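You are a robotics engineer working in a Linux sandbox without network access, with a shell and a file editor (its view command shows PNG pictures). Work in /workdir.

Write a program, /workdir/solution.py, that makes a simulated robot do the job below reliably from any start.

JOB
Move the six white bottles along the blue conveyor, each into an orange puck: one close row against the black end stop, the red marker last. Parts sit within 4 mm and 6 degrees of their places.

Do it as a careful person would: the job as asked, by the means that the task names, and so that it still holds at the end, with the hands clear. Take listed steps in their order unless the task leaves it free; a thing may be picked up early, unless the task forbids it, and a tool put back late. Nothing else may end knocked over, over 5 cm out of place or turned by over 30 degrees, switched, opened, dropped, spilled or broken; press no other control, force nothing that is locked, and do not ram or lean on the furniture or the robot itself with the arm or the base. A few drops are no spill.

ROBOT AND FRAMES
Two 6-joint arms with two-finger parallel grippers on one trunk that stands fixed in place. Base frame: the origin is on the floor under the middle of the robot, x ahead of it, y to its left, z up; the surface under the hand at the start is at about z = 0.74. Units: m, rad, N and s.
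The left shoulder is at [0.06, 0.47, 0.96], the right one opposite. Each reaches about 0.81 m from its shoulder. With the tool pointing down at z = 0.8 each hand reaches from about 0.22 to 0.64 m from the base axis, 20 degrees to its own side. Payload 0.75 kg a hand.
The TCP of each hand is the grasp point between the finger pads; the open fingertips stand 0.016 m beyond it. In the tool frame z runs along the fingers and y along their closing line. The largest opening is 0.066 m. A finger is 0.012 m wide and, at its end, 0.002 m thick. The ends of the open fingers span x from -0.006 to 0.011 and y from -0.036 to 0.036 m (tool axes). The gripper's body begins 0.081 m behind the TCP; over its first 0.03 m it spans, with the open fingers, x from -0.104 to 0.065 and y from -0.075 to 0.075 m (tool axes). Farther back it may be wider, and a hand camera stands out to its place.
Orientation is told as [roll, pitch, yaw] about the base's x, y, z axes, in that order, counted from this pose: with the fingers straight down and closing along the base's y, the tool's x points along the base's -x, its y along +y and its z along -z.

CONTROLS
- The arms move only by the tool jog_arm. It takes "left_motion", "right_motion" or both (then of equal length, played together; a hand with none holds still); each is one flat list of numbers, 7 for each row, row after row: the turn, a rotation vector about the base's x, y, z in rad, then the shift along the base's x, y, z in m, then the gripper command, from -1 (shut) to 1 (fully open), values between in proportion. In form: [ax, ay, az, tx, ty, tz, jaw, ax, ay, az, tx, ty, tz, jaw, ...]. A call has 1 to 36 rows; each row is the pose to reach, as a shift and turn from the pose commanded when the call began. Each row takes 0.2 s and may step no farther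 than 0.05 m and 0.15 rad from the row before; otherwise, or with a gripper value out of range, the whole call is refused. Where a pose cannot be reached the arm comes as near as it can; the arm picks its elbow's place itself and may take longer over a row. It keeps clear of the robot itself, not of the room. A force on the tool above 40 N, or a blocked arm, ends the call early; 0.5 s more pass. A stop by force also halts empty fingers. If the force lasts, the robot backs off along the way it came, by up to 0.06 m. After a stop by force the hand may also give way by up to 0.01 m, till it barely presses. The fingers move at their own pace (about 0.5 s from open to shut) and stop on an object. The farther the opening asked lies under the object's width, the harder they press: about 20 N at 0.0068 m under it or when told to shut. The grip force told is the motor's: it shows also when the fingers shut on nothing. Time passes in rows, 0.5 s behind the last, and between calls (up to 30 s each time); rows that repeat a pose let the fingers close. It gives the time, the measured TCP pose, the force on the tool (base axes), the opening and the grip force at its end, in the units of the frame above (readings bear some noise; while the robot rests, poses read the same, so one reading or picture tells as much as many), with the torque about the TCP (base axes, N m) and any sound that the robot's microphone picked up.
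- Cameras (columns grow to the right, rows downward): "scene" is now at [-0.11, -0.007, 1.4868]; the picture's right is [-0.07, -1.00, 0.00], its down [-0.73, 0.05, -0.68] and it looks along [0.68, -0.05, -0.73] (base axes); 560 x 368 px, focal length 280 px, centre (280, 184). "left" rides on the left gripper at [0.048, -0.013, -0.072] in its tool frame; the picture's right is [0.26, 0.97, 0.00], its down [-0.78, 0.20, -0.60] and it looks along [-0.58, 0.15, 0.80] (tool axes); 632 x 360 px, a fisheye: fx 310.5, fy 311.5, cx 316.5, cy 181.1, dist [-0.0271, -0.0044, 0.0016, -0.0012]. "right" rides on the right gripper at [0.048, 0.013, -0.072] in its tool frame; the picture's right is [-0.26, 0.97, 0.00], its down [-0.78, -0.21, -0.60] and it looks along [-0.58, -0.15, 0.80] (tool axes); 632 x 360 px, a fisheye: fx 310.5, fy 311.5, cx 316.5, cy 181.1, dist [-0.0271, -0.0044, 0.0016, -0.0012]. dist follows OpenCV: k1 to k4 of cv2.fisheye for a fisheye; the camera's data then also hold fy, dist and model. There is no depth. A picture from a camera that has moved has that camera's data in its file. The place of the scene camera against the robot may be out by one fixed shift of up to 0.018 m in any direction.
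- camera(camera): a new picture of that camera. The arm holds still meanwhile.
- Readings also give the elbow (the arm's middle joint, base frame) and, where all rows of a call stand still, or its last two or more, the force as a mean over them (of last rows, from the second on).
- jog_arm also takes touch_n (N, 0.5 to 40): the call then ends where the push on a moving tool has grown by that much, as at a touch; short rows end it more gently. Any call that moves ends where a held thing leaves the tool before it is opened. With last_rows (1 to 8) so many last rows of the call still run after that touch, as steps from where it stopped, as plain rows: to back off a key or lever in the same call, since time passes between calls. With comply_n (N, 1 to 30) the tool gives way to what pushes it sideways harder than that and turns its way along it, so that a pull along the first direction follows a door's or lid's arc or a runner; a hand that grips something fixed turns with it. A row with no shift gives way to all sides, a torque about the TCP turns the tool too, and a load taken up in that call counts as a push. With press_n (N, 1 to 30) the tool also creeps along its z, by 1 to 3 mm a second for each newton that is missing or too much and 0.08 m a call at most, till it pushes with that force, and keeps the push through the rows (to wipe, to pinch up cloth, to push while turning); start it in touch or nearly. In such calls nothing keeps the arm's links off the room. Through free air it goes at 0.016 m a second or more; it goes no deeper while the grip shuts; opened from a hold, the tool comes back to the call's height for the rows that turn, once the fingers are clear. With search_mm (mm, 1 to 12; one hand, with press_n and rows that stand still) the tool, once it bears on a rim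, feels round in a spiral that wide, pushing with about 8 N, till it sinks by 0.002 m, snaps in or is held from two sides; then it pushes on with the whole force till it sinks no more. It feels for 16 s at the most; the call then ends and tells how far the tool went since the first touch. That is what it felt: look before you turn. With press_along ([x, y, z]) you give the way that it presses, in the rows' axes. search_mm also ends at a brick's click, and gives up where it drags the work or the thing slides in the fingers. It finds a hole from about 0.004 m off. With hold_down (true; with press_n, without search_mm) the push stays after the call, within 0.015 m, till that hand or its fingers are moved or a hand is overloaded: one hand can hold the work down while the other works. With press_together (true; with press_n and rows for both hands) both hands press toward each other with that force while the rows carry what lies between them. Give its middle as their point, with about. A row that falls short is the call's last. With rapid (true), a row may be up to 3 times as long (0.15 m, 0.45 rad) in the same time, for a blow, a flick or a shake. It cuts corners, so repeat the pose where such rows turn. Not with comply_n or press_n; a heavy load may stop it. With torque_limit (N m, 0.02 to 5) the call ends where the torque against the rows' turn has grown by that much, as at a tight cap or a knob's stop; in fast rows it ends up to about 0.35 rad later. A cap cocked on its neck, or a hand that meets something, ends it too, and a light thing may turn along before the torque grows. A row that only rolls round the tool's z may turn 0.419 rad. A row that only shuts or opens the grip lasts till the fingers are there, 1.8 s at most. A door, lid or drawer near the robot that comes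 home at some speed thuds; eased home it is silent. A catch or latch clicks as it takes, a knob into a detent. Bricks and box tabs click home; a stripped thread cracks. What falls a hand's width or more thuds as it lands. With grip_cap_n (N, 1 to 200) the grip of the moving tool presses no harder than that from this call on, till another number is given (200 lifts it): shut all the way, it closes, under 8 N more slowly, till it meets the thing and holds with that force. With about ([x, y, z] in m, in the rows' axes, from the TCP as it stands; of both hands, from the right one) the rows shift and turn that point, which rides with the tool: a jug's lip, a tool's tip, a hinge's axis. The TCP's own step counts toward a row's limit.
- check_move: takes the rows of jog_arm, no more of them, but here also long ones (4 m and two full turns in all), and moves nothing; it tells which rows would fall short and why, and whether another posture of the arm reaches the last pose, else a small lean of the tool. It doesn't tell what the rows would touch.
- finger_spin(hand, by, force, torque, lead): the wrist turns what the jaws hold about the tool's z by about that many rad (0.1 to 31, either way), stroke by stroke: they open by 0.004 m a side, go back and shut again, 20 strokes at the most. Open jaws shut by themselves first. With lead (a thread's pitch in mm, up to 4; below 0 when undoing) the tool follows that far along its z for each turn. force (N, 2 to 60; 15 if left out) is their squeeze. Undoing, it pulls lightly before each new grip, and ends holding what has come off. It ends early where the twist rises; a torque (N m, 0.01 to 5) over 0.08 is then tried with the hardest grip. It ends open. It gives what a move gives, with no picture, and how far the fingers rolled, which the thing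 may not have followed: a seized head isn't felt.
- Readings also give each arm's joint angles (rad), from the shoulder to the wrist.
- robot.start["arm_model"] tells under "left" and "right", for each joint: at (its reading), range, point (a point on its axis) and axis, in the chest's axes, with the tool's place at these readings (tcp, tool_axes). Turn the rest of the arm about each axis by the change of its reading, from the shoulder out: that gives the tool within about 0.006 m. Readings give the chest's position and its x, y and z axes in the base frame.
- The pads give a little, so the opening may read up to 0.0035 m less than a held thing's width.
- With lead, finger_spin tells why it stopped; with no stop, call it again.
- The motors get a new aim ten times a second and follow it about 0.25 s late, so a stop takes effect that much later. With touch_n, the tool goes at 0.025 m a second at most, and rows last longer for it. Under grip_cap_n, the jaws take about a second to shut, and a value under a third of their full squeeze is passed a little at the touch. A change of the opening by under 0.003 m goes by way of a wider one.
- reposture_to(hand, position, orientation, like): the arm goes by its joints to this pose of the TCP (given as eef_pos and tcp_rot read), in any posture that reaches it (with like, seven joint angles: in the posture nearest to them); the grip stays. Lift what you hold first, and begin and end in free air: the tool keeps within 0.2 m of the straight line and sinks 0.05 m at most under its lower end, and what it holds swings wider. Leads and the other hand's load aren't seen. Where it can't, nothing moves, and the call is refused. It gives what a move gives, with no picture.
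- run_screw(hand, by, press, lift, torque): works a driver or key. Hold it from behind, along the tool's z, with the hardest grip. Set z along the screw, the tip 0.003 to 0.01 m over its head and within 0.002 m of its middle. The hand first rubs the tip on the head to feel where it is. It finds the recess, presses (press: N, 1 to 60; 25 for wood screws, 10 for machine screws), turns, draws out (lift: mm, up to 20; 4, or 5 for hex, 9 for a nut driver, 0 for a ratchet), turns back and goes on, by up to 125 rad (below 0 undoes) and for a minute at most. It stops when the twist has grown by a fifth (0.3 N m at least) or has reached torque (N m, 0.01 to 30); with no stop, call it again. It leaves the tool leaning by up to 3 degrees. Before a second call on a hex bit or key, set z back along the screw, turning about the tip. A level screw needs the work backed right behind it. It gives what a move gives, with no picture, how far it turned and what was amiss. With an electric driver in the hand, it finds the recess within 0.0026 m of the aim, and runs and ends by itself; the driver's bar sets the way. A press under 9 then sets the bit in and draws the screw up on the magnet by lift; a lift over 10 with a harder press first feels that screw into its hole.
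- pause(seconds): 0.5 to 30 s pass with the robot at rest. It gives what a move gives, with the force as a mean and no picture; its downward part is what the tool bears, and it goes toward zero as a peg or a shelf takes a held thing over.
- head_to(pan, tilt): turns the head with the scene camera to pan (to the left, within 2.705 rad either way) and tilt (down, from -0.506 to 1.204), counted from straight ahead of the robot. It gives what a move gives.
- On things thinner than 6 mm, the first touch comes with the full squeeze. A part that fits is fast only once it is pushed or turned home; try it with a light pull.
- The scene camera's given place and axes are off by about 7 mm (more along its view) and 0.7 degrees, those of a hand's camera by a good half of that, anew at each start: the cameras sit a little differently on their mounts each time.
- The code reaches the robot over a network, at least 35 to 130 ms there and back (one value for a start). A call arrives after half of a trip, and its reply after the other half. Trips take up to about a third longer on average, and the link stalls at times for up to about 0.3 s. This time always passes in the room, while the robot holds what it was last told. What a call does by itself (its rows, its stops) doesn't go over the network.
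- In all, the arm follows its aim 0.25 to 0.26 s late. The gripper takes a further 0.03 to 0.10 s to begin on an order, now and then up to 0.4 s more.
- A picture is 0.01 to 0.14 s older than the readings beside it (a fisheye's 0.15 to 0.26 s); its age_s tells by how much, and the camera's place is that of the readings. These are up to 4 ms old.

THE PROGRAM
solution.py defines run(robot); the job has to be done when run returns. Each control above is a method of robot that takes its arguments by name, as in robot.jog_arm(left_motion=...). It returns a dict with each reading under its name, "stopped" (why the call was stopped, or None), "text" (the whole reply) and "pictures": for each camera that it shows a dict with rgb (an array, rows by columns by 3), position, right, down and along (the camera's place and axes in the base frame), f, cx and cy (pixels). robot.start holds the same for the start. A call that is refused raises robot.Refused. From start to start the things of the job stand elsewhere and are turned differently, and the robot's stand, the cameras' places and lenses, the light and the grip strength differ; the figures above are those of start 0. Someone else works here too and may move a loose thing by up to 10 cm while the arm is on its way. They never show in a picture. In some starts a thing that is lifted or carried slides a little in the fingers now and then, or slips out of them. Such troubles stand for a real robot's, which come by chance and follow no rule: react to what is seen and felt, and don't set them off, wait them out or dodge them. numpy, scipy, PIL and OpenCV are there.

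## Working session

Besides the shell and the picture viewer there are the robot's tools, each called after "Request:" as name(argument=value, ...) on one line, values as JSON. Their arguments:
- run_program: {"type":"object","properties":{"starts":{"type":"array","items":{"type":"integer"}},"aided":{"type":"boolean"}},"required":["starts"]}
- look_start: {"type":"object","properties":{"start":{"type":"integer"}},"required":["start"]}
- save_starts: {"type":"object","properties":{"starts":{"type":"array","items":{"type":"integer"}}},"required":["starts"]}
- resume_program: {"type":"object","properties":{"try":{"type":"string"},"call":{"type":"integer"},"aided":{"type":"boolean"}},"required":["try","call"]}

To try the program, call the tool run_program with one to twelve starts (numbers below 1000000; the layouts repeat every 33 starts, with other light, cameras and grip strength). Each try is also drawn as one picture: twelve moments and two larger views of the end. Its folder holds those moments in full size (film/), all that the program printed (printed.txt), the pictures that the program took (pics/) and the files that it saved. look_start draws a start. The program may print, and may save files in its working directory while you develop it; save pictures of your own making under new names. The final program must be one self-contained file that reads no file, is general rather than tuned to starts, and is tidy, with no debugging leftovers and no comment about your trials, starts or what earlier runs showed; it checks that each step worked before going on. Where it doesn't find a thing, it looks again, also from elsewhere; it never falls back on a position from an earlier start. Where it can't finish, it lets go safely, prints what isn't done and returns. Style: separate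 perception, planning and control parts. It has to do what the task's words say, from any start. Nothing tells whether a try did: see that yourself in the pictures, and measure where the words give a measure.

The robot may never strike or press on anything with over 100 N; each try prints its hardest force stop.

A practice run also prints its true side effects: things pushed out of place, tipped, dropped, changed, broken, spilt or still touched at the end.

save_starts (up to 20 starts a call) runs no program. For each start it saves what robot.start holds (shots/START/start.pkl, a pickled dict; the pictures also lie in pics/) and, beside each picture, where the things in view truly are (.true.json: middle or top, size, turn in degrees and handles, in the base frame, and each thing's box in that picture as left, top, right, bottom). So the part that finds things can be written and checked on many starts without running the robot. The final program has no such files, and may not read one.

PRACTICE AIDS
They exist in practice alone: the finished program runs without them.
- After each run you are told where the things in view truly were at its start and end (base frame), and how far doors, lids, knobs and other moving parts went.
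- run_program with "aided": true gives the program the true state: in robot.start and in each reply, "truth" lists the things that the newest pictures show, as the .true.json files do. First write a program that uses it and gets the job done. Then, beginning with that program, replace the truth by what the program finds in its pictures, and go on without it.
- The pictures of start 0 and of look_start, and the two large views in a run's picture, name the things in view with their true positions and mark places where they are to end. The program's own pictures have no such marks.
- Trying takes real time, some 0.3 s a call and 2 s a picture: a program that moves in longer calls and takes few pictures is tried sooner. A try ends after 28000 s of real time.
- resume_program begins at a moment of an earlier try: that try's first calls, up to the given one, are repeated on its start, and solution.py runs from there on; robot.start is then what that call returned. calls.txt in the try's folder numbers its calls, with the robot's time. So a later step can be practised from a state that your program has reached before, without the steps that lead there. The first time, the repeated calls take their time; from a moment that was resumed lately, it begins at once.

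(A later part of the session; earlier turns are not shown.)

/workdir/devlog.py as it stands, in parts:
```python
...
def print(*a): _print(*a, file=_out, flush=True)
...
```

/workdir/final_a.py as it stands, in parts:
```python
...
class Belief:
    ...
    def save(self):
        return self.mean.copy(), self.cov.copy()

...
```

Request:
run_program(starts=[21,22,23,24,25,26,27,28,29,30,31,32], aided=false)

```text
start 21: the program ran to its end; ended at 665 s after 364 calls; force stops 0; side effects: none; picture: runs/028_start21/film.png
truly, at the start (base frame, m): orange puck middle [0.412, -0.166, 0.754], turned -80.0 degrees; white bottle middle [0.567, 0.185, 0.85], turned -62.0 degrees; orange puck middle [0.373, -0.082, 0.754], turned -128.0 degrees; white bottle middle [0.564, 0.237, 0.85], turned -53.0 degrees; orange puck middle [0.365, -0.001, 0.754], turned 86.0 degrees; white bottle middle [0.566, 0.289, 0.85], turned -60.0 degrees; orange puck middle [0.464, 0.124, 0.754], turned -16.0 degrees; white bottle middle [0.564, 0.341, 0.85], turned -112.0 degrees; orange puck middle [0.5, 0.032, 0.754], turned 122.0 degrees; white bottle middle [0.565, 0.393, 0.85], turned -90.0 degrees; orange puck middle [0.341, 0.223, 0.754], turned -64.0 degrees; white bottle middle [0.567, 0.445, 0.85], turned -61.0 degrees; red lot marker middle [0.474, 0.297, 0.788], turned -137.0 degrees
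truly, at the end (base frame, m): orange puck middle [0.565, -0.315, 0.816], turned -43.0 degrees; white bottle middle [0.565, -0.315, 0.856], turned -57.0 degrees; orange puck middle [0.565, -0.265, 0.816], turned -126.0 degrees; white bottle middle [0.565, -0.265, 0.856], turned -116.0 degrees; orange puck middle [0.565, -0.213, 0.816], turned 76.0 degrees; white bottle middle [0.565, -0.214, 0.856], turned -140.0 degrees; orange puck middle [0.566, -0.064, 0.816], turned -70.0 degrees; white bottle middle [0.564, -0.164, 0.856], turned -178.0 degrees; orange puck middle [0.564, -0.164, 0.816], turned 77.0 degrees; white bottle middle [0.565, -0.114, 0.856], turned -146.0 degrees; orange puck middle [0.564, -0.115, 0.816], turned -80.0 degrees; white bottle middle [0.566, -0.065, 0.856], turned -103.0 degrees; red lot marker middle [0.566, -0.015, 0.85], turned -128.0 degrees
Trouble: puck 5 is not where it was
Done: six bottles in pucks and the marker stand in a close row.

start 22: the program ran to its end; ended at 578 s after 304 calls; force stops 0; side effects: none; picture: runs/028_start22/film.png
truly, at the start (base frame, m): orange puck middle [0.367, -0.207, 0.754], turned -58.0 degrees; white bottle middle [0.566, 0.094, 0.85], turned -151.0 degrees; orange puck middle [0.426, -0.096, 0.754], turned -97.0 degrees; white bottle middle [0.564, 0.187, 0.85], turned -53.0 degrees; orange puck middle [0.504, -0.055, 0.754], turned 5.0 degrees; white bottle middle [0.566, 0.239, 0.85], turned -60.0 degrees; orange puck middle [0.288, 0.059, 0.754], turned 56.0 degrees; white bottle middle [0.564, 0.291, 0.85], turned -112.0 degrees; orange puck middle [0.449, 0.077, 0.754], turned 3.0 degrees; white bottle middle [0.565, 0.343, 0.85], turned -90.0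 degrees; orange puck middle [0.455, 0.188, 0.754], turned 81.0 degrees; white bottle middle [0.567, 0.395, 0.85], turned -61.0 degrees; red lot marker middle [0.353, 0.144, 0.788], turned 81.0 degrees
truly, at the end (base frame, m): orange puck middle [0.567, -0.364, 0.816], turned -26.0 degrees; white bottle middle [0.566, -0.365, 0.856], turned 147.0 degrees; orange puck middle [0.565, -0.314, 0.816], turned -96.0 degrees; white bottle middle [0.565, -0.314, 0.856], turned -99.0 degrees; orange puck middle [0.566, -0.264, 0.816], turned -37.0 degrees; white bottle middle [0.566, -0.265, 0.856], turned -105.0 degrees; orange puck middle [0.566, -0.213, 0.816], turned -40.0 degrees; white bottle middle [0.566, -0.213, 0.856], turned -159.0 degrees; orange puck middle [0.566, -0.163, 0.816], turned -87.0 degrees; white bottle middle [0.566, -0.163, 0.856], turned -157.0 degrees; orange puck middle [0.565, -0.113, 0.816], turned 44.0 degrees; white bottle middle [0.565, -0.114, 0.856], turned -99.0 degrees; red lot marker middle [0.565, -0.063, 0.85], turned 15.0 degrees
Trouble: puck 1 is not where it was
Done: six bottles in pucks and the marker stand in a close row.

start 23: the program ran to its end; ended at 617 s after 322 calls; force stops 0; side effects: none; picture: runs/028_start23/film.png
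truly, at the start (base frame, m): orange puck middle [0.4, -0.253, 0.754], turned -18.0 degrees; white bottle middle [0.569, 0.113, 0.85], turned 132.0 degrees; orange puck middle [0.348, -0.069, 0.754], turned 4.0 degrees; white bottle middle [0.564, 0.187, 0.85], turned -53.0 degrees; orange puck middle [0.415, -0.033, 0.754], turned -90.0 degrees; white bottle middle [0.566, 0.239, 0.85], turned -60.0 degrees; orange puck middle [0.497, 0.056, 0.754], turned 128.0 degrees; white bottle middle [0.564, 0.291, 0.85], turned -112.0 degrees; orange puck middle [0.401, 0.058, 0.754], turned -7.0 degrees; white bottle middle [0.565, 0.343, 0.85], turned -90.0 degrees; orange puck middle [0.48, 0.173, 0.754], turned -83.0 degrees; white bottle middle [0.567, 0.395, 0.85], turned -61.0 degrees; red lot marker middle [0.431, 0.26, 0.788], turned -167.0 degrees
truly, at the end (base frame, m): orange puck middle [0.564, -0.364, 0.816], turned 21.0 degrees; white bottle middle [0.565, -0.365, 0.856], turned 66.0 degrees; orange puck middle [0.564, -0.314, 0.816], turned -2.0 degrees; white bottle middle [0.565, -0.314, 0.856], turned -99.0 degrees; orange puck middle [0.566, -0.264, 0.816], turned -87.0 degrees; white bottle middle [0.566, -0.264, 0.856], turned -107.0 degrees; orange puck middle [0.565, -0.162, 0.816], turned 68.0 degrees; white bottle middle [0.564, -0.214, 0.856], turned 171.0 degrees; orange puck middle [0.564, -0.214, 0.816], turned -99.0 degrees; white bottle middle [0.565, -0.162, 0.856], turned -164.0 degrees; orange puck middle [0.565, -0.112, 0.816], turned -134.0 degrees; white bottle middle [0.566, -0.113, 0.856], turned -105.0 degrees; red lot marker middle [0.564, -0.062, 0.85], turned 126.0 degrees
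Done: six bottles in pucks and the marker stand in a close row.

start 24: the program ran to its end; ended at 557 s after 289 calls; force stops 0; side effects: none; picture: runs/028_start24/film.png
truly, at the start (base frame, m): orange puck middle [0.461, -0.308, 0.754], turned -2.0 degrees; white bottle middle [0.562, -0.003, 0.85], turned -2.0 degrees; orange puck middle [0.423, -0.209, 0.754], turned -9.0 degrees; white bottle middle [0.564, 0.087, 0.85], turned -53.0 degrees; orange puck middle [0.303, -0.173, 0.754], turned -64.0 degrees; white bottle middle [0.566, 0.139, 0.85], turned -60.0 degrees; orange puck middle [0.385, -0.059, 0.754], turned 133.0 degrees; white bottle middle [0.564, 0.191, 0.85], turned -112.0 degrees; orange puck middle [0.492, -0.014, 0.754], turned 114.0 degrees; white bottle middle [0.565, 0.243, 0.85], turned -90.0 degrees; orange puck middle [0.432, 0.161, 0.754], turned 111.0 degrees; white bottle middle [0.567, 0.295, 0.85], turned -61.0 degrees; red lot marker middle [0.474, 0.08, 0.788], turned 166.0 degrees; leaflet middle [0.748, -0.035, 0.873], turned -102.0 degrees
truly, at the end (base frame, m): orange puck middle [0.567, -0.415, 0.816], turned 32.0 degrees; white bottle middle [0.565, -0.466, 0.856], turned -65.0 degrees; orange puck middle [0.565, -0.366, 0.816], turned 6.0 degrees; white bottle middle [0.566, -0.415, 0.856], turned -127.0 degrees; orange puck middle [0.565, -0.465, 0.816], turned -44.0 degrees; white bottle middle [0.566, -0.365, 0.856], turned -133.0 degrees; orange puck middle [0.564, -0.314, 0.816], turned 58.0 degrees; white bottle middle [0.564, -0.315, 0.856], turned -169.0 degrees; orange puck middle [0.565, -0.264, 0.816], turned 72.0 degrees; white bottle middle [0.566, -0.264, 0.856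], turned -146.0 degrees; orange puck middle [0.564, -0.214, 0.816], turned -5.0 degrees; white bottle middle [0.565, -0.213, 0.856], turned -118.0 degrees; red lot marker middle [0.566, -0.164, 0.85], turned 114.0 degrees
Done: six bottles in pucks and the marker stand in a close row.

start 25: the program ran to its end; ended at 658 s after 343 calls; force stops 0; side effects: none; picture: runs/028_start25/film.png
truly, at the start (base frame, m): orange puck middle [0.415, -0.288, 0.754], turned -160.0 degrees; white bottle middle [0.556, 0.113, 0.85], turned 17.0 degrees; orange puck middle [0.455, -0.065, 0.754], turned -6.0 degrees; white bottle middle [0.564, 0.187, 0.85], turned -53.0 degrees; orange puck middle [0.423, -0.16, 0.754], turned -9.0 degrees; white bottle middle [0.566, 0.239, 0.85], turned -60.0 degrees; orange puck middle [0.307, 0.027, 0.754], turned -36.0 degrees; white bottle middle [0.564, 0.291, 0.85], turned -112.0 degrees; orange puck middle [0.49, 0.046, 0.754], turned -15.0 degrees; white bottle middle [0.565, 0.343, 0.85], turned -90.0 degrees; orange puck middle [0.481, 0.208, 0.754], turned 178.0 degrees; white bottle middle [0.567, 0.395, 0.85], turned -61.0 degrees; red lot marker middle [0.36, 0.235, 0.788], turned 178.0 degrees
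truly, at the end (base frame, m): orange puck middle [0.565, -0.365, 0.816], turned -115.0 degrees; white bottle middle [0.565, -0.366, 0.856], turned -53.0 degrees; orange puck middle [0.566, -0.215, 0.816], turned 37.0 degrees; white bottle middle [0.565, -0.315, 0.856], turned -115.0 degrees; orange puck middle [0.566, -0.315, 0.816], turned -2.0 degrees; white bottle middle [0.564, -0.265, 0.856], turned -169.0 degrees; orange puck middle [0.564, -0.265, 0.816], turned -47.0 degrees; white bottle middle [0.566, -0.216, 0.856], turned -159.0 degrees; orange puck middle [0.565, -0.164, 0.816], turned -72.0 degrees; white bottle middle [0.565, -0.165, 0.856], turned -155.0 degrees; orange puck middle [0.565, -0.115, 0.816], turned 122.0 degrees; white bottle middle [0.566, -0.116, 0.856], turned -103.0 degrees; red lot marker middle [0.565, -0.065, 0.85], turned 124.0 degrees
Trouble: the left arm stopped in row 9 (left hand): the held thing left the tool; the commanded pose is now the measured one
Done: six bottles in pucks and the marker stand in a close row.

start 26: the program ran to its end; ended at 617 s after 309 calls; force stops 0; side effects: none; picture: runs/028_start26/film.png
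truly, at the start (base frame, m): orange puck middle [0.363, -0.195, 0.754], turned -167.0 degrees; white bottle middle [0.567, 0.185, 0.85], turned -62.0 degrees; orange puck middle [0.504, -0.148, 0.754], turned -153.0 degrees; white bottle middle [0.564, 0.237, 0.85], turned -53.0 degrees; orange puck middle [0.365, 0.055, 0.754], turned 2.0 degrees; white bottle middle [0.566, 0.289, 0.85], turned -60.0 degrees; orange puck middle [0.463, -0.029, 0.754], turned -41.0 degrees; white bottle middle [0.564, 0.341, 0.85], turned -112.0 degrees; orange puck middle [0.497, 0.197, 0.754], turned 98.0 degrees; white bottle middle [0.565, 0.393, 0.85], turned -90.0 degrees; orange puck middle [0.356, 0.183, 0.754], turned 168.0 degrees; white bottle middle [0.567, 0.445, 0.85], turned -61.0 degrees; red lot marker middle [0.421, 0.281, 0.788], turned -5.0 degrees; leaflet middle [0.715, 0.091, 0.873], turned -91.0 degrees
truly, at the end (base frame, m): orange puck middle [0.565, -0.314, 0.816], turned -131.0 degrees; white bottle middle [0.565, -0.315, 0.856], turned -102.0 degrees; orange puck middle [0.565, -0.264, 0.816], turned 175.0 degrees; white bottle middle [0.565, -0.264, 0.856], turned -136.0 degrees; orange puck middle [0.565, -0.163, 0.816], turned -94.0 degrees; white bottle middle [0.564, -0.215, 0.856], turned -129.0 degrees; orange puck middle [0.564, -0.214, 0.816], turned -116.0 degrees; white bottle middle [0.565, -0.163, 0.856], turned -177.0 degrees; orange puck middle [0.565, -0.064, 0.816], turned 45.0 degrees; white bottle middle [0.565, -0.114, 0.856], turned -133.0 degrees; orange puck middle [0.565, -0.114, 0.816], turned 153.0 degrees; white bottle middle [0.565, -0.064, 0.856], turned -104.0 degrees; red lot marker middle [0.566, -0.014, 0.85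], turned -61.0 degrees
Done: six bottles in pucks and the marker stand in a close row.

start 27: the program ran to its end; ended at 624 s after 329 calls; force stops 0; side effects: none; picture: runs/028_start27/film.png
truly, at the start (base frame, m): orange puck middle [0.513, -0.302, 0.754], turned 169.0 degrees; white bottle middle [0.617, 0.185, 0.85], turned -62.0 degrees; orange puck middle [0.467, -0.22, 0.754], turned -177.0 degrees; white bottle middle [0.614, 0.237, 0.85], turned -53.0 degrees; orange puck middle [0.378, -0.042, 0.754], turned -62.0 degrees; white bottle middle [0.616, 0.289, 0.85], turned -60.0 degrees; orange puck middle [0.432, 0.108, 0.754], turned 126.0 degrees; white bottle middle [0.614, 0.341, 0.85], turned -112.0 degrees; orange puck middle [0.522, -0.009, 0.754], turned -52.0 degrees; white bottle middle [0.615, 0.393, 0.85], turned -90.0 degrees; orange puck middle [0.554, 0.163, 0.754], turned -128.0 degrees; white bottle middle [0.614, 0.459, 0.85], turned -148.0 degrees; red lot marker middle [0.326, 0.167, 0.788], turned 130.0 degrees
truly, at the end (base frame, m): orange puck middle [0.616, -0.265, 0.816], turned 87.0 degrees; white bottle middle [0.616, -0.315, 0.856], turned -106.0 degrees; orange puck middle [0.616, -0.315, 0.816], turned -129.0 degrees; white bottle middle [0.616, -0.265, 0.856], turned -149.0 degrees; orange puck middle [0.615, -0.214, 0.816], turned -70.0 degrees; white bottle middle [0.615, -0.214, 0.856], turned -126.0 degrees; orange puck middle [0.613, -0.115, 0.816], turned 101.0 degrees; white bottle middle [0.614, -0.164, 0.856], turned 158.0 degrees; orange puck middle [0.614, -0.164, 0.816], turned -105.0 degrees; white bottle middle [0.613, -0.115, 0.856], turned -171.0 degrees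; orange puck middle [0.615, -0.064, 0.816], turned -147.0 degrees; white bottle middle [0.615, -0.064, 0.856], turned 165.0 degrees; red lot marker middle [0.614, -0.014, 0.85], turned 107.0 degrees
Done: six bottles in pucks and the marker stand in a close row.

start 28: the program ran to its end; ended at 635 s after 338 calls; force stops 0; side effects: none; picture: runs/028_start28/film.png
truly, at the start (base frame, m): orange puck middle [0.452, -0.24, 0.754], turned 4.0 degrees; white bottle middle [0.567, 0.135, 0.85], turned -62.0 degrees; orange puck middle [0.304, -0.094, 0.754], turned 124.0 degrees; white bottle middle [0.564, 0.187, 0.85], turned -53.0 degrees; orange puck middle [0.401, -0.125, 0.754], turned -93.0 degrees; white bottle middle [0.566, 0.239, 0.85], turned -60.0 degrees; orange puck middle [0.426, -0.004, 0.754], turned 152.0 degrees; white bottle middle [0.564, 0.291, 0.85], turned -112.0 degrees; orange puck middle [0.441, 0.133, 0.754], turned -121.0 degrees; white bottle middle [0.565, 0.343, 0.85], turned -90.0 degrees; orange puck middle [0.349, 0.082, 0.754], turned 169.0 degrees; white bottle middle [0.567, 0.395, 0.85], turned -61.0 degrees; red lot marker middle [0.399, 0.252, 0.788], turned 17.0 degrees; leaflet middle [0.755, -0.026, 0.873], turned -77.0 degrees
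truly, at the end (base frame, m): orange puck middle [0.565, -0.315, 0.816], turned 23.0 degrees; white bottle middle [0.565, -0.365, 0.856], turned -128.0 degrees; orange puck middle [0.566, -0.365, 0.816], turned 141.0 degrees; white bottle middle [0.564, -0.315, 0.856], turned -133.0 degrees; orange puck middle [0.565, -0.265, 0.816], turned -84.0 degrees; white bottle middle [0.565, -0.265, 0.856], turned -114.0 degrees; orange puck middle [0.565, -0.214, 0.816], turned 58.0 degrees; white bottle middle [0.565, -0.214, 0.856], turned 171.0 degrees; orange puck middle [0.566, -0.113, 0.816], turned -142.0 degrees; white bottle middle [0.566, -0.163, 0.856], turned -154.0 degrees; orange puck middle [0.566, -0.163, 0.816], turned 62.0 degrees; white bottle middle [0.566, -0.114, 0.856], turned -128.0 degrees; red lot marker middle [0.566, -0.063, 0.85], turned -55.0 degrees
Done: six bottles in pucks and the marker stand in a close row.

start 29: the program ran to its end; ended at 629 s after 323 calls; force stops 0; side effects: none; picture: runs/028_start29/film.png
truly, at the start (base frame, m): orange puck middle [0.486, -0.19, 0.754], turned 160.0 degrees; white bottle middle [0.569, 0.108, 0.85], turned 142.0 degrees; orange puck middle [0.312, -0.166, 0.754], turned -14.0 degrees; white bottle middle [0.564, 0.187, 0.85], turned -53.0 degrees; orange puck middle [0.472, 0.03, 0.754], turned 164.0 degrees; white bottle middle [0.566, 0.239, 0.85], turned -60.0 degrees; orange puck middle [0.393, -0.048, 0.754], turned 78.0 degrees; white bottle middle [0.564, 0.291, 0.85], turned -112.0 degrees; orange puck middle [0.304, -0.018, 0.754], turned 118.0 degrees; white bottle middle [0.565, 0.343, 0.85], turned -90.0 degrees; orange puck middle [0.451,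 0.207, 0.754], turned -75.0 degrees; white bottle middle [0.567, 0.395, 0.85], turned -61.0 degrees; red lot marker middle [0.407, 0.306, 0.788], turned -30.0 degrees
truly, at the end (base frame, m): orange puck middle [0.565, -0.314, 0.816], turned 116.0 degrees; white bottle middle [0.567, -0.364, 0.856], turned 67.0 degrees; orange puck middle [0.566, -0.364, 0.816], turned 9.0 degrees; white bottle middle [0.566, -0.315, 0.856], turned -129.0 degrees; orange puck middle [0.565, -0.163, 0.816], turned 90.0 degrees; white bottle middle [0.566, -0.264, 0.856], turned 148.0 degrees; orange puck middle [0.565, -0.213, 0.816], turned 4.0 degrees; white bottle middle [0.565, -0.213, 0.856], turned -159.0 degrees; orange puck middle [0.566, -0.264, 0.816], turned 99.0 degrees; white bottle middle [0.566, -0.163, 0.856], turned -153.0 degrees; orange puck middle [0.565, -0.113, 0.816], turned -104.0 degrees; white bottle middle [0.565, -0.113, 0.856], turned -103.0 degrees; red lot marker middle [0.565, -0.063, 0.85], turned -102.0 degrees
Done: six bottles in pucks and the marker stand in a close row.

start 30: the program ran to its end; ended at 597 s after 314 calls; force stops 0; side effects: none; picture: runs/028_start30/film.png
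truly, at the start (base frame, m): orange puck middle [0.394, -0.345, 0.754], turned 50.0 degrees; white bottle middle [0.567, 0.135, 0.85], turned -62.0 degrees; orange puck middle [0.403, -0.164, 0.754], turned 161.0 degrees; white bottle middle [0.564, 0.187, 0.85], turned -53.0 degrees; orange puck middle [0.4, -0.035, 0.754], turned 18.0 degrees; white bottle middle [0.566, 0.239, 0.85], turned -60.0 degrees; orange puck middle [0.463, 0.05, 0.754], turned 64.0 degrees; white bottle middle [0.564, 0.291, 0.85], turned -112.0 degrees; orange puck middle [0.315, 0.011, 0.754], turned -106.0 degrees; white bottle middle [0.565, 0.343, 0.85], turned -90.0 degrees; orange puck middle [0.339, 0.143, 0.754], turned -88.0 degrees; white bottle middle [0.567, 0.395, 0.85], turned -61.0 degrees; red lot marker middle [0.478, 0.255, 0.788], turned 136.0 degrees
truly, at the end (base frame, m): orange puck middle [0.565, -0.365, 0.816], turned 106.0 degrees; white bottle middle [0.565, -0.365, 0.856], turned -133.0 degrees; orange puck middle [0.566, -0.315, 0.816], turned 79.0 degrees; white bottle middle [0.566, -0.316, 0.856], turned -123.0 degrees; orange puck middle [0.565, -0.215, 0.816], turned 27.0 degrees; white bottle middle [0.566, -0.265, 0.856], turned -141.0 degrees; orange puck middle [0.565, -0.164, 0.816], turned -18.0 degrees; white bottle middle [0.565, -0.215, 0.856], turned -156.0 degrees; orange puck middle [0.565, -0.265, 0.816], turned -116.0 degrees; white bottle middle [0.565, -0.165, 0.856], turned -154.0 degrees; orange puck middle [0.566, -0.114, 0.816], turned -153.0 degrees; white bottle middle [0.566, -0.115, 0.856], turned -103.0 degrees; red lot marker middle [0.565, -0.064, 0.85], turned 70.0 degrees
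Trouble: puck 5 is not where it was
Done: six bottles in pucks and the marker stand in a close row.

start 31: the program ran to its end; ended at 549 s after 282 calls; force stops 0; side effects: none; picture: runs/028_start31/film.png
truly, at the start (base frame, m): orange puck middle [0.405, -0.172, 0.754], turned -86.0 degrees; white bottle middle [0.567, 0.235, 0.85], turned -62.0 degrees; orange puck middle [0.329, 0.045, 0.754], turned 29.0 degrees; white bottle middle [0.564, 0.287, 0.85], turned -53.0 degrees; orange puck middle [0.473, -0.057, 0.754], turned -105.0 degrees; white bottle middle [0.566, 0.339, 0.85], turned -60.0 degrees; orange puck middle [0.495, 0.068, 0.754], turned 22.0 degrees; white bottle middle [0.564, 0.391, 0.85], turned -112.0 degrees; orange puck middle [0.375, 0.189, 0.754], turned 87.0 degrees; white bottle middle [0.565, 0.443, 0.85], turned -90.0 degrees; orange puck middle [0.48, 0.228, 0.754], turned -131.0 degrees; white bottle middle [0.567, 0.495, 0.85], turned -61.0 degrees; red lot marker middle [0.307, 0.296, 0.788], turned 14.0 degrees
truly, at the end (base frame, m): orange puck middle [0.565, -0.264, 0.816], turned -52.0 degrees; white bottle middle [0.565, -0.264, 0.856], turned -127.0 degrees; orange puck middle [0.565, -0.214, 0.816], turned 14.0 degrees; white bottle middle [0.565, -0.214, 0.856], turned -99.0 degrees; orange puck middle [0.566, -0.165, 0.816], turned -157.0 degrees; white bottle middle [0.566, -0.164, 0.856], turned -127.0 degrees; orange puck middle [0.565, -0.114, 0.816], turned -11.0 degrees; white bottle middle [0.565, -0.115, 0.856], turned -166.0 degrees; orange puck middle [0.564, -0.064, 0.816], turned 56.0 degrees; white bottle middle [0.565, -0.064, 0.856], turned -134.0 degrees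; orange puck middle [0.565, -0.014, 0.816], turned 179.0 degrees; white bottle middle [0.566, -0.014, 0.856], turned -126.0 degrees; red lot marker middle [0.565, 0.036, 0.85], turned 48.0 degrees
Done: six bottles in pucks and the marker stand in a close row.

start 32: the program ran to its end; ended at 563 s after 302 calls; force stops 0; side effects: none; picture: runs/028_start32/film.png
truly, at the start (base frame, m): orange puck middle [0.403, -0.257, 0.754], turned 108.0 degrees; white bottle middle [0.567, 0.135, 0.85], turned -62.0 degrees; orange puck middle [0.346, -0.127, 0.754], turned 77.0 degrees; white bottle middle [0.564, 0.187, 0.85], turned -53.0 degrees; orange puck middle [0.484, -0.1, 0.754], turned -32.0 degrees; white bottle middle [0.566, 0.239, 0.85], turned -60.0 degrees; orange puck middle [0.324, -0.019, 0.754], turned 161.0 degrees; white bottle middle [0.564, 0.291, 0.85], turned -112.0 degrees; orange puck middle [0.423, -0.009, 0.754], turned 172.0 degrees; white bottle middle [0.565, 0.343, 0.85], turned -90.0 degrees; orange puck middle [0.367, 0.093, 0.754], turned 0.0 degrees; white bottle middle [0.567, 0.395, 0.85], turned -61.0 degrees; red lot marker middle [0.291, 0.153, 0.788], turned -137.0 degrees
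truly, at the end (base frame, m): orange puck middle [0.564, -0.315, 0.816], turned 136.0 degrees; white bottle middle [0.564, -0.366, 0.856], turned -127.0 degrees; orange puck middle [0.565, -0.365, 0.816], turned 98.0 degrees; white bottle middle [0.564, -0.315, 0.856], turned -119.0 degrees; orange puck middle [0.565, -0.214, 0.816], turned -82.0 degrees; white bottle middle [0.564, -0.265, 0.856], turned -143.0 degrees; orange puck middle [0.564, -0.264, 0.816], turned 153.0 degrees; white bottle middle [0.564, -0.214, 0.856], turned -142.0 degrees; orange puck middle [0.566, -0.164, 0.816], turned 85.0 degrees; white bottle middle [0.566, -0.163, 0.856], turned -157.0 degrees; orange puck middle [0.565, -0.113, 0.816], turned -14.0 degrees; white bottle middle [0.565, -0.114, 0.856], turned -104.0 degrees; red lot marker middle [0.565, -0.064, 0.85], turned 152.0 degrees
Trouble: puck 6 is not where it was
Done: six bottles in pucks and the marker stand in a close row.
```

```bash
cd /workdir && cat > chk28.py <<'EOF'
import numpy as np
# start: (belt x, offset, pucks (x,y) mm, bottles (x,y) mm, marker)
D={
21:(565,150,"565,-315 565,-265 565,-213 566,-64 564,-164 564,-115","565,-315 565,-265 565,-214 564,-164 565,-114 566,-65","566,-15"),
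22:(565,100,"567,-364 565,-314 566,-264 566,-213 566,-163 565,-113","566,-365 565,-314 566,-265 566,-213 566,-163 565,-114","565,-63"),
23:(565,100,"564,-364 564,-314 566,-264 565,-162 564,-214 565,-112","565,-365 565,-314 566,-264 564,-214 565,-162 566,-113","564,-62"),
24:(565,0,"567,-415 565,-366 565,-465 564,-314 565,-264 564,-214","565,-466 566,-415 566,-365 564,-315 566,-264 565,-213","566,-164"),
25:(565,100,"565,-365 566,-215 566,-315 564,-265 565,-164 565,-115","565,-366 565,-315 564,-265 566,-216 565,-165 566,-116","565,-65"),
26:(565,150,"565,-314 565,-264 565,-163 564,-214 565,-64 565,-114","565,-315 565,-264 564,-215 565,-163 565,-114 565,-64","566,-14"),
27:(615,150,"616,-265 616,-315 615,-214 613,-115 614,-164 615,-64","616,-315 616,-265 615,-214 614,-164 613,-115 615,-64","614,-14"),
28:(565,100,"565,-315 566,-365 565,-265 565,-214 566,-113 566,-163","565,-365 564,-315 565,-265 565,-214 566,-163 566,-114","566,-63"),
29:(565,100,"565,-314 566,-364 565,-163 565,-213 566,-264 565,-113","567,-364 566,-315 566,-264 565,-213 566,-163 565,-113","565,-63"),
30:(565,100,"565,-365 566,-315 565,-215 565,-164 565,-265 566,-114","565,-365 566,-316 566,-265 565,-215 565,-165 566,-115","565,-64"),
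31:(565,200,"565,-264 565,-214 566,-165 565,-114 564,-64 565,-14","565,-264 565,-214 566,-164 565,-115 565,-64 566,-14","565,36"),
32:(565,100,"564,-315 565,-365 565,-214 564,-264 566,-164 565,-113","564,-366 564,-315 564,-265 564,-214 566,-163 565,-114","565,-64"),
}
P=lambda s:np.array(sorted([tuple(map(int,t.split(','))) for t in s.split()],key=lambda p:p[1]))
for k,(x,off,p,b,m) in D.items():
    goal=np.array([(x,-490+off+25+50*i) for i in range(7)])
    e=[np.linalg.norm(P(p)-goal[:6],axis=1).max(),np.linalg.norm(P(b)-goal[:6],axis=1).max(),np.linalg.norm(P(m)[0]-goal[6])]
    print(k,np.round(e,1))
EOF
python3 chk28.py; ls runs/028_start25 runs/028_start25/film | head -40; grep -n "left the tool" runs/028_start25/calls.txt | cut -c1-250
```

```text
21 [2.  1.4 1. ]
22 [2.2 2.2 2. ]
23 [3.  3.  3.2]
24 [2.  2.  1.4]
25 [1.  1.4 0. ]
26 [2.  2.  1.4]
27 [2.  2.  1.4]
28 [2.2 2.2 2.2]
29 [2.  2.2 2. ]
30 [1.4 1.4 1. ]
31 [1.4 1.4 1. ]
32 [2.  2.2 1. ]
runs/028_start25:
calls.txt
film
film.png
pics
printed.txt
solution.py

runs/028_start25/film:
00_0s.png
01_17s.png
02_46s.png
03_85s.png
04_116s.png
05_153s.png
06_193s.png
07_249s.png
08_308s.png
09_431s.png
10_543s.png
11_658s.png
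```

View /workdir/runs/028_start25/film.png

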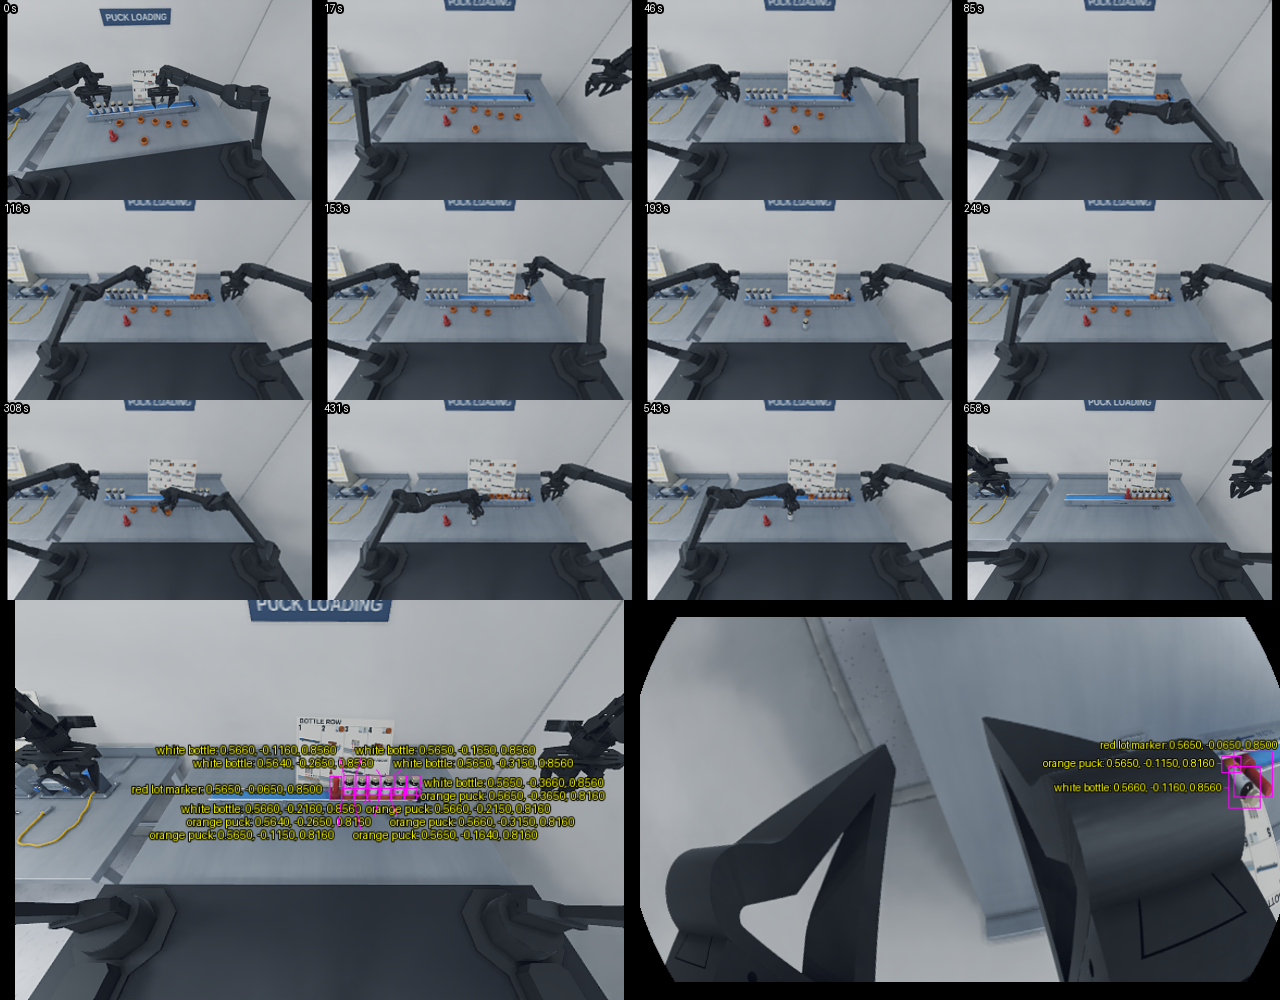

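```bash
cd /workdir && cut -c1-130 runs/028_start25/calls.txt | sed -n '1,8p'; echo ...; grep -n "pause" runs/028_start25/calls.txt | cut -c1-120; ls runs/028_start25/pics | grep png | tr '\n' ' ' | cut -c1-900
```

```text
1 2.4 s reposture_to
2 4.3 s reposture_to
3 5.5 s head_to
4 6.6 s pause
5 6.7 s camera
6 12.1 s jog_arm
7 12.2 s camera
8 17.4 s jog_arm
...
4:4 6.6 s pause
116:116 233.1 s pause
121:121 239.5 s pause
123:123 241.6 s pause
000_left.png 000_right.png 000_scene.png 006_scene.png 009_left.png 012_left.png 016_right.png 019_right.png 022_right.png 027_right.png 037_right.png 039_right.png 045_right.png 052_right.png 055_right.png 060_right.png 068_right.png 072_left.png 079_left.png 084_left.png 088_right.png 093_right.png 098_right.png 103_right.png 106_left.png 113_left.png 118_left.png 122_right.png 127_right.png 132_right.png 135_right.png 139_left.png 150_left.png 152_left.png 154_left.png 157_left.png 161_left.png 167_left.png 172_right.png 176_right.png 183_right.png 187_right.png 189_right.png 194_right.png 204_right.png 206_right.png 211_right.png 221_right.png 225_left.png 229_left.png 234_left.png 238_right.png 242_right.png 249_right.png 252_left.png 256_left.png 262_left.png 265_right.png 270_right.png 275_right.png 281_right.png 284_left.png 290_left.png 295_left.png 298_right.png 303_right.png 3
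```

```bash
cd /workdir && sed -n '108,135p' runs/028_start25/calls.txt | tr '\n' ';'; python3 -c "
from PIL import Image
import glob
fs=['139_left','150_left','152_left','154_left','157_left','161_left']
ims=[Image.open('runs/028_start25/pics/%s.png'%f).convert('RGB') for f in fs]
W,H=ims[0].size
o=Image.new('RGB',(W*2,H*3))
for i,m in enumerate(ims): o.paste(m,((i%2)*W,(i//2)*H))
o.save('v/slip25.png')"
```

```text
108 218.9 s jog_arm;109 219.0 s camera;110 222.9 s jog_arm;111 225.7 s jog_arm;112 225.8 s camera;113 228.2 s jog_arm;114 229.6 s jog_arm;115 232.0 s jog_arm;116 233.1 s pause;117 234.3 s jog_arm;118 236.2 s jog_arm;119 237.6 s jog_arm;120 238.4 s reposture_to;121 239.5 s pause;122 239.6 s camera;123 241.6 s pause;124 241.7 s camera;125 244.2 s jog_arm;126 244.3 s camera;127 248.8 s jog_arm;128 248.9 s camera;129 251.1 s jog_arm;130 252.5 s jog_arm;131 260.6 s jog_arm;132 260.7 s camera;133 263.1 s jog_arm;134 264.1 s jog_arm;135 265.5 s jog_arm;
```

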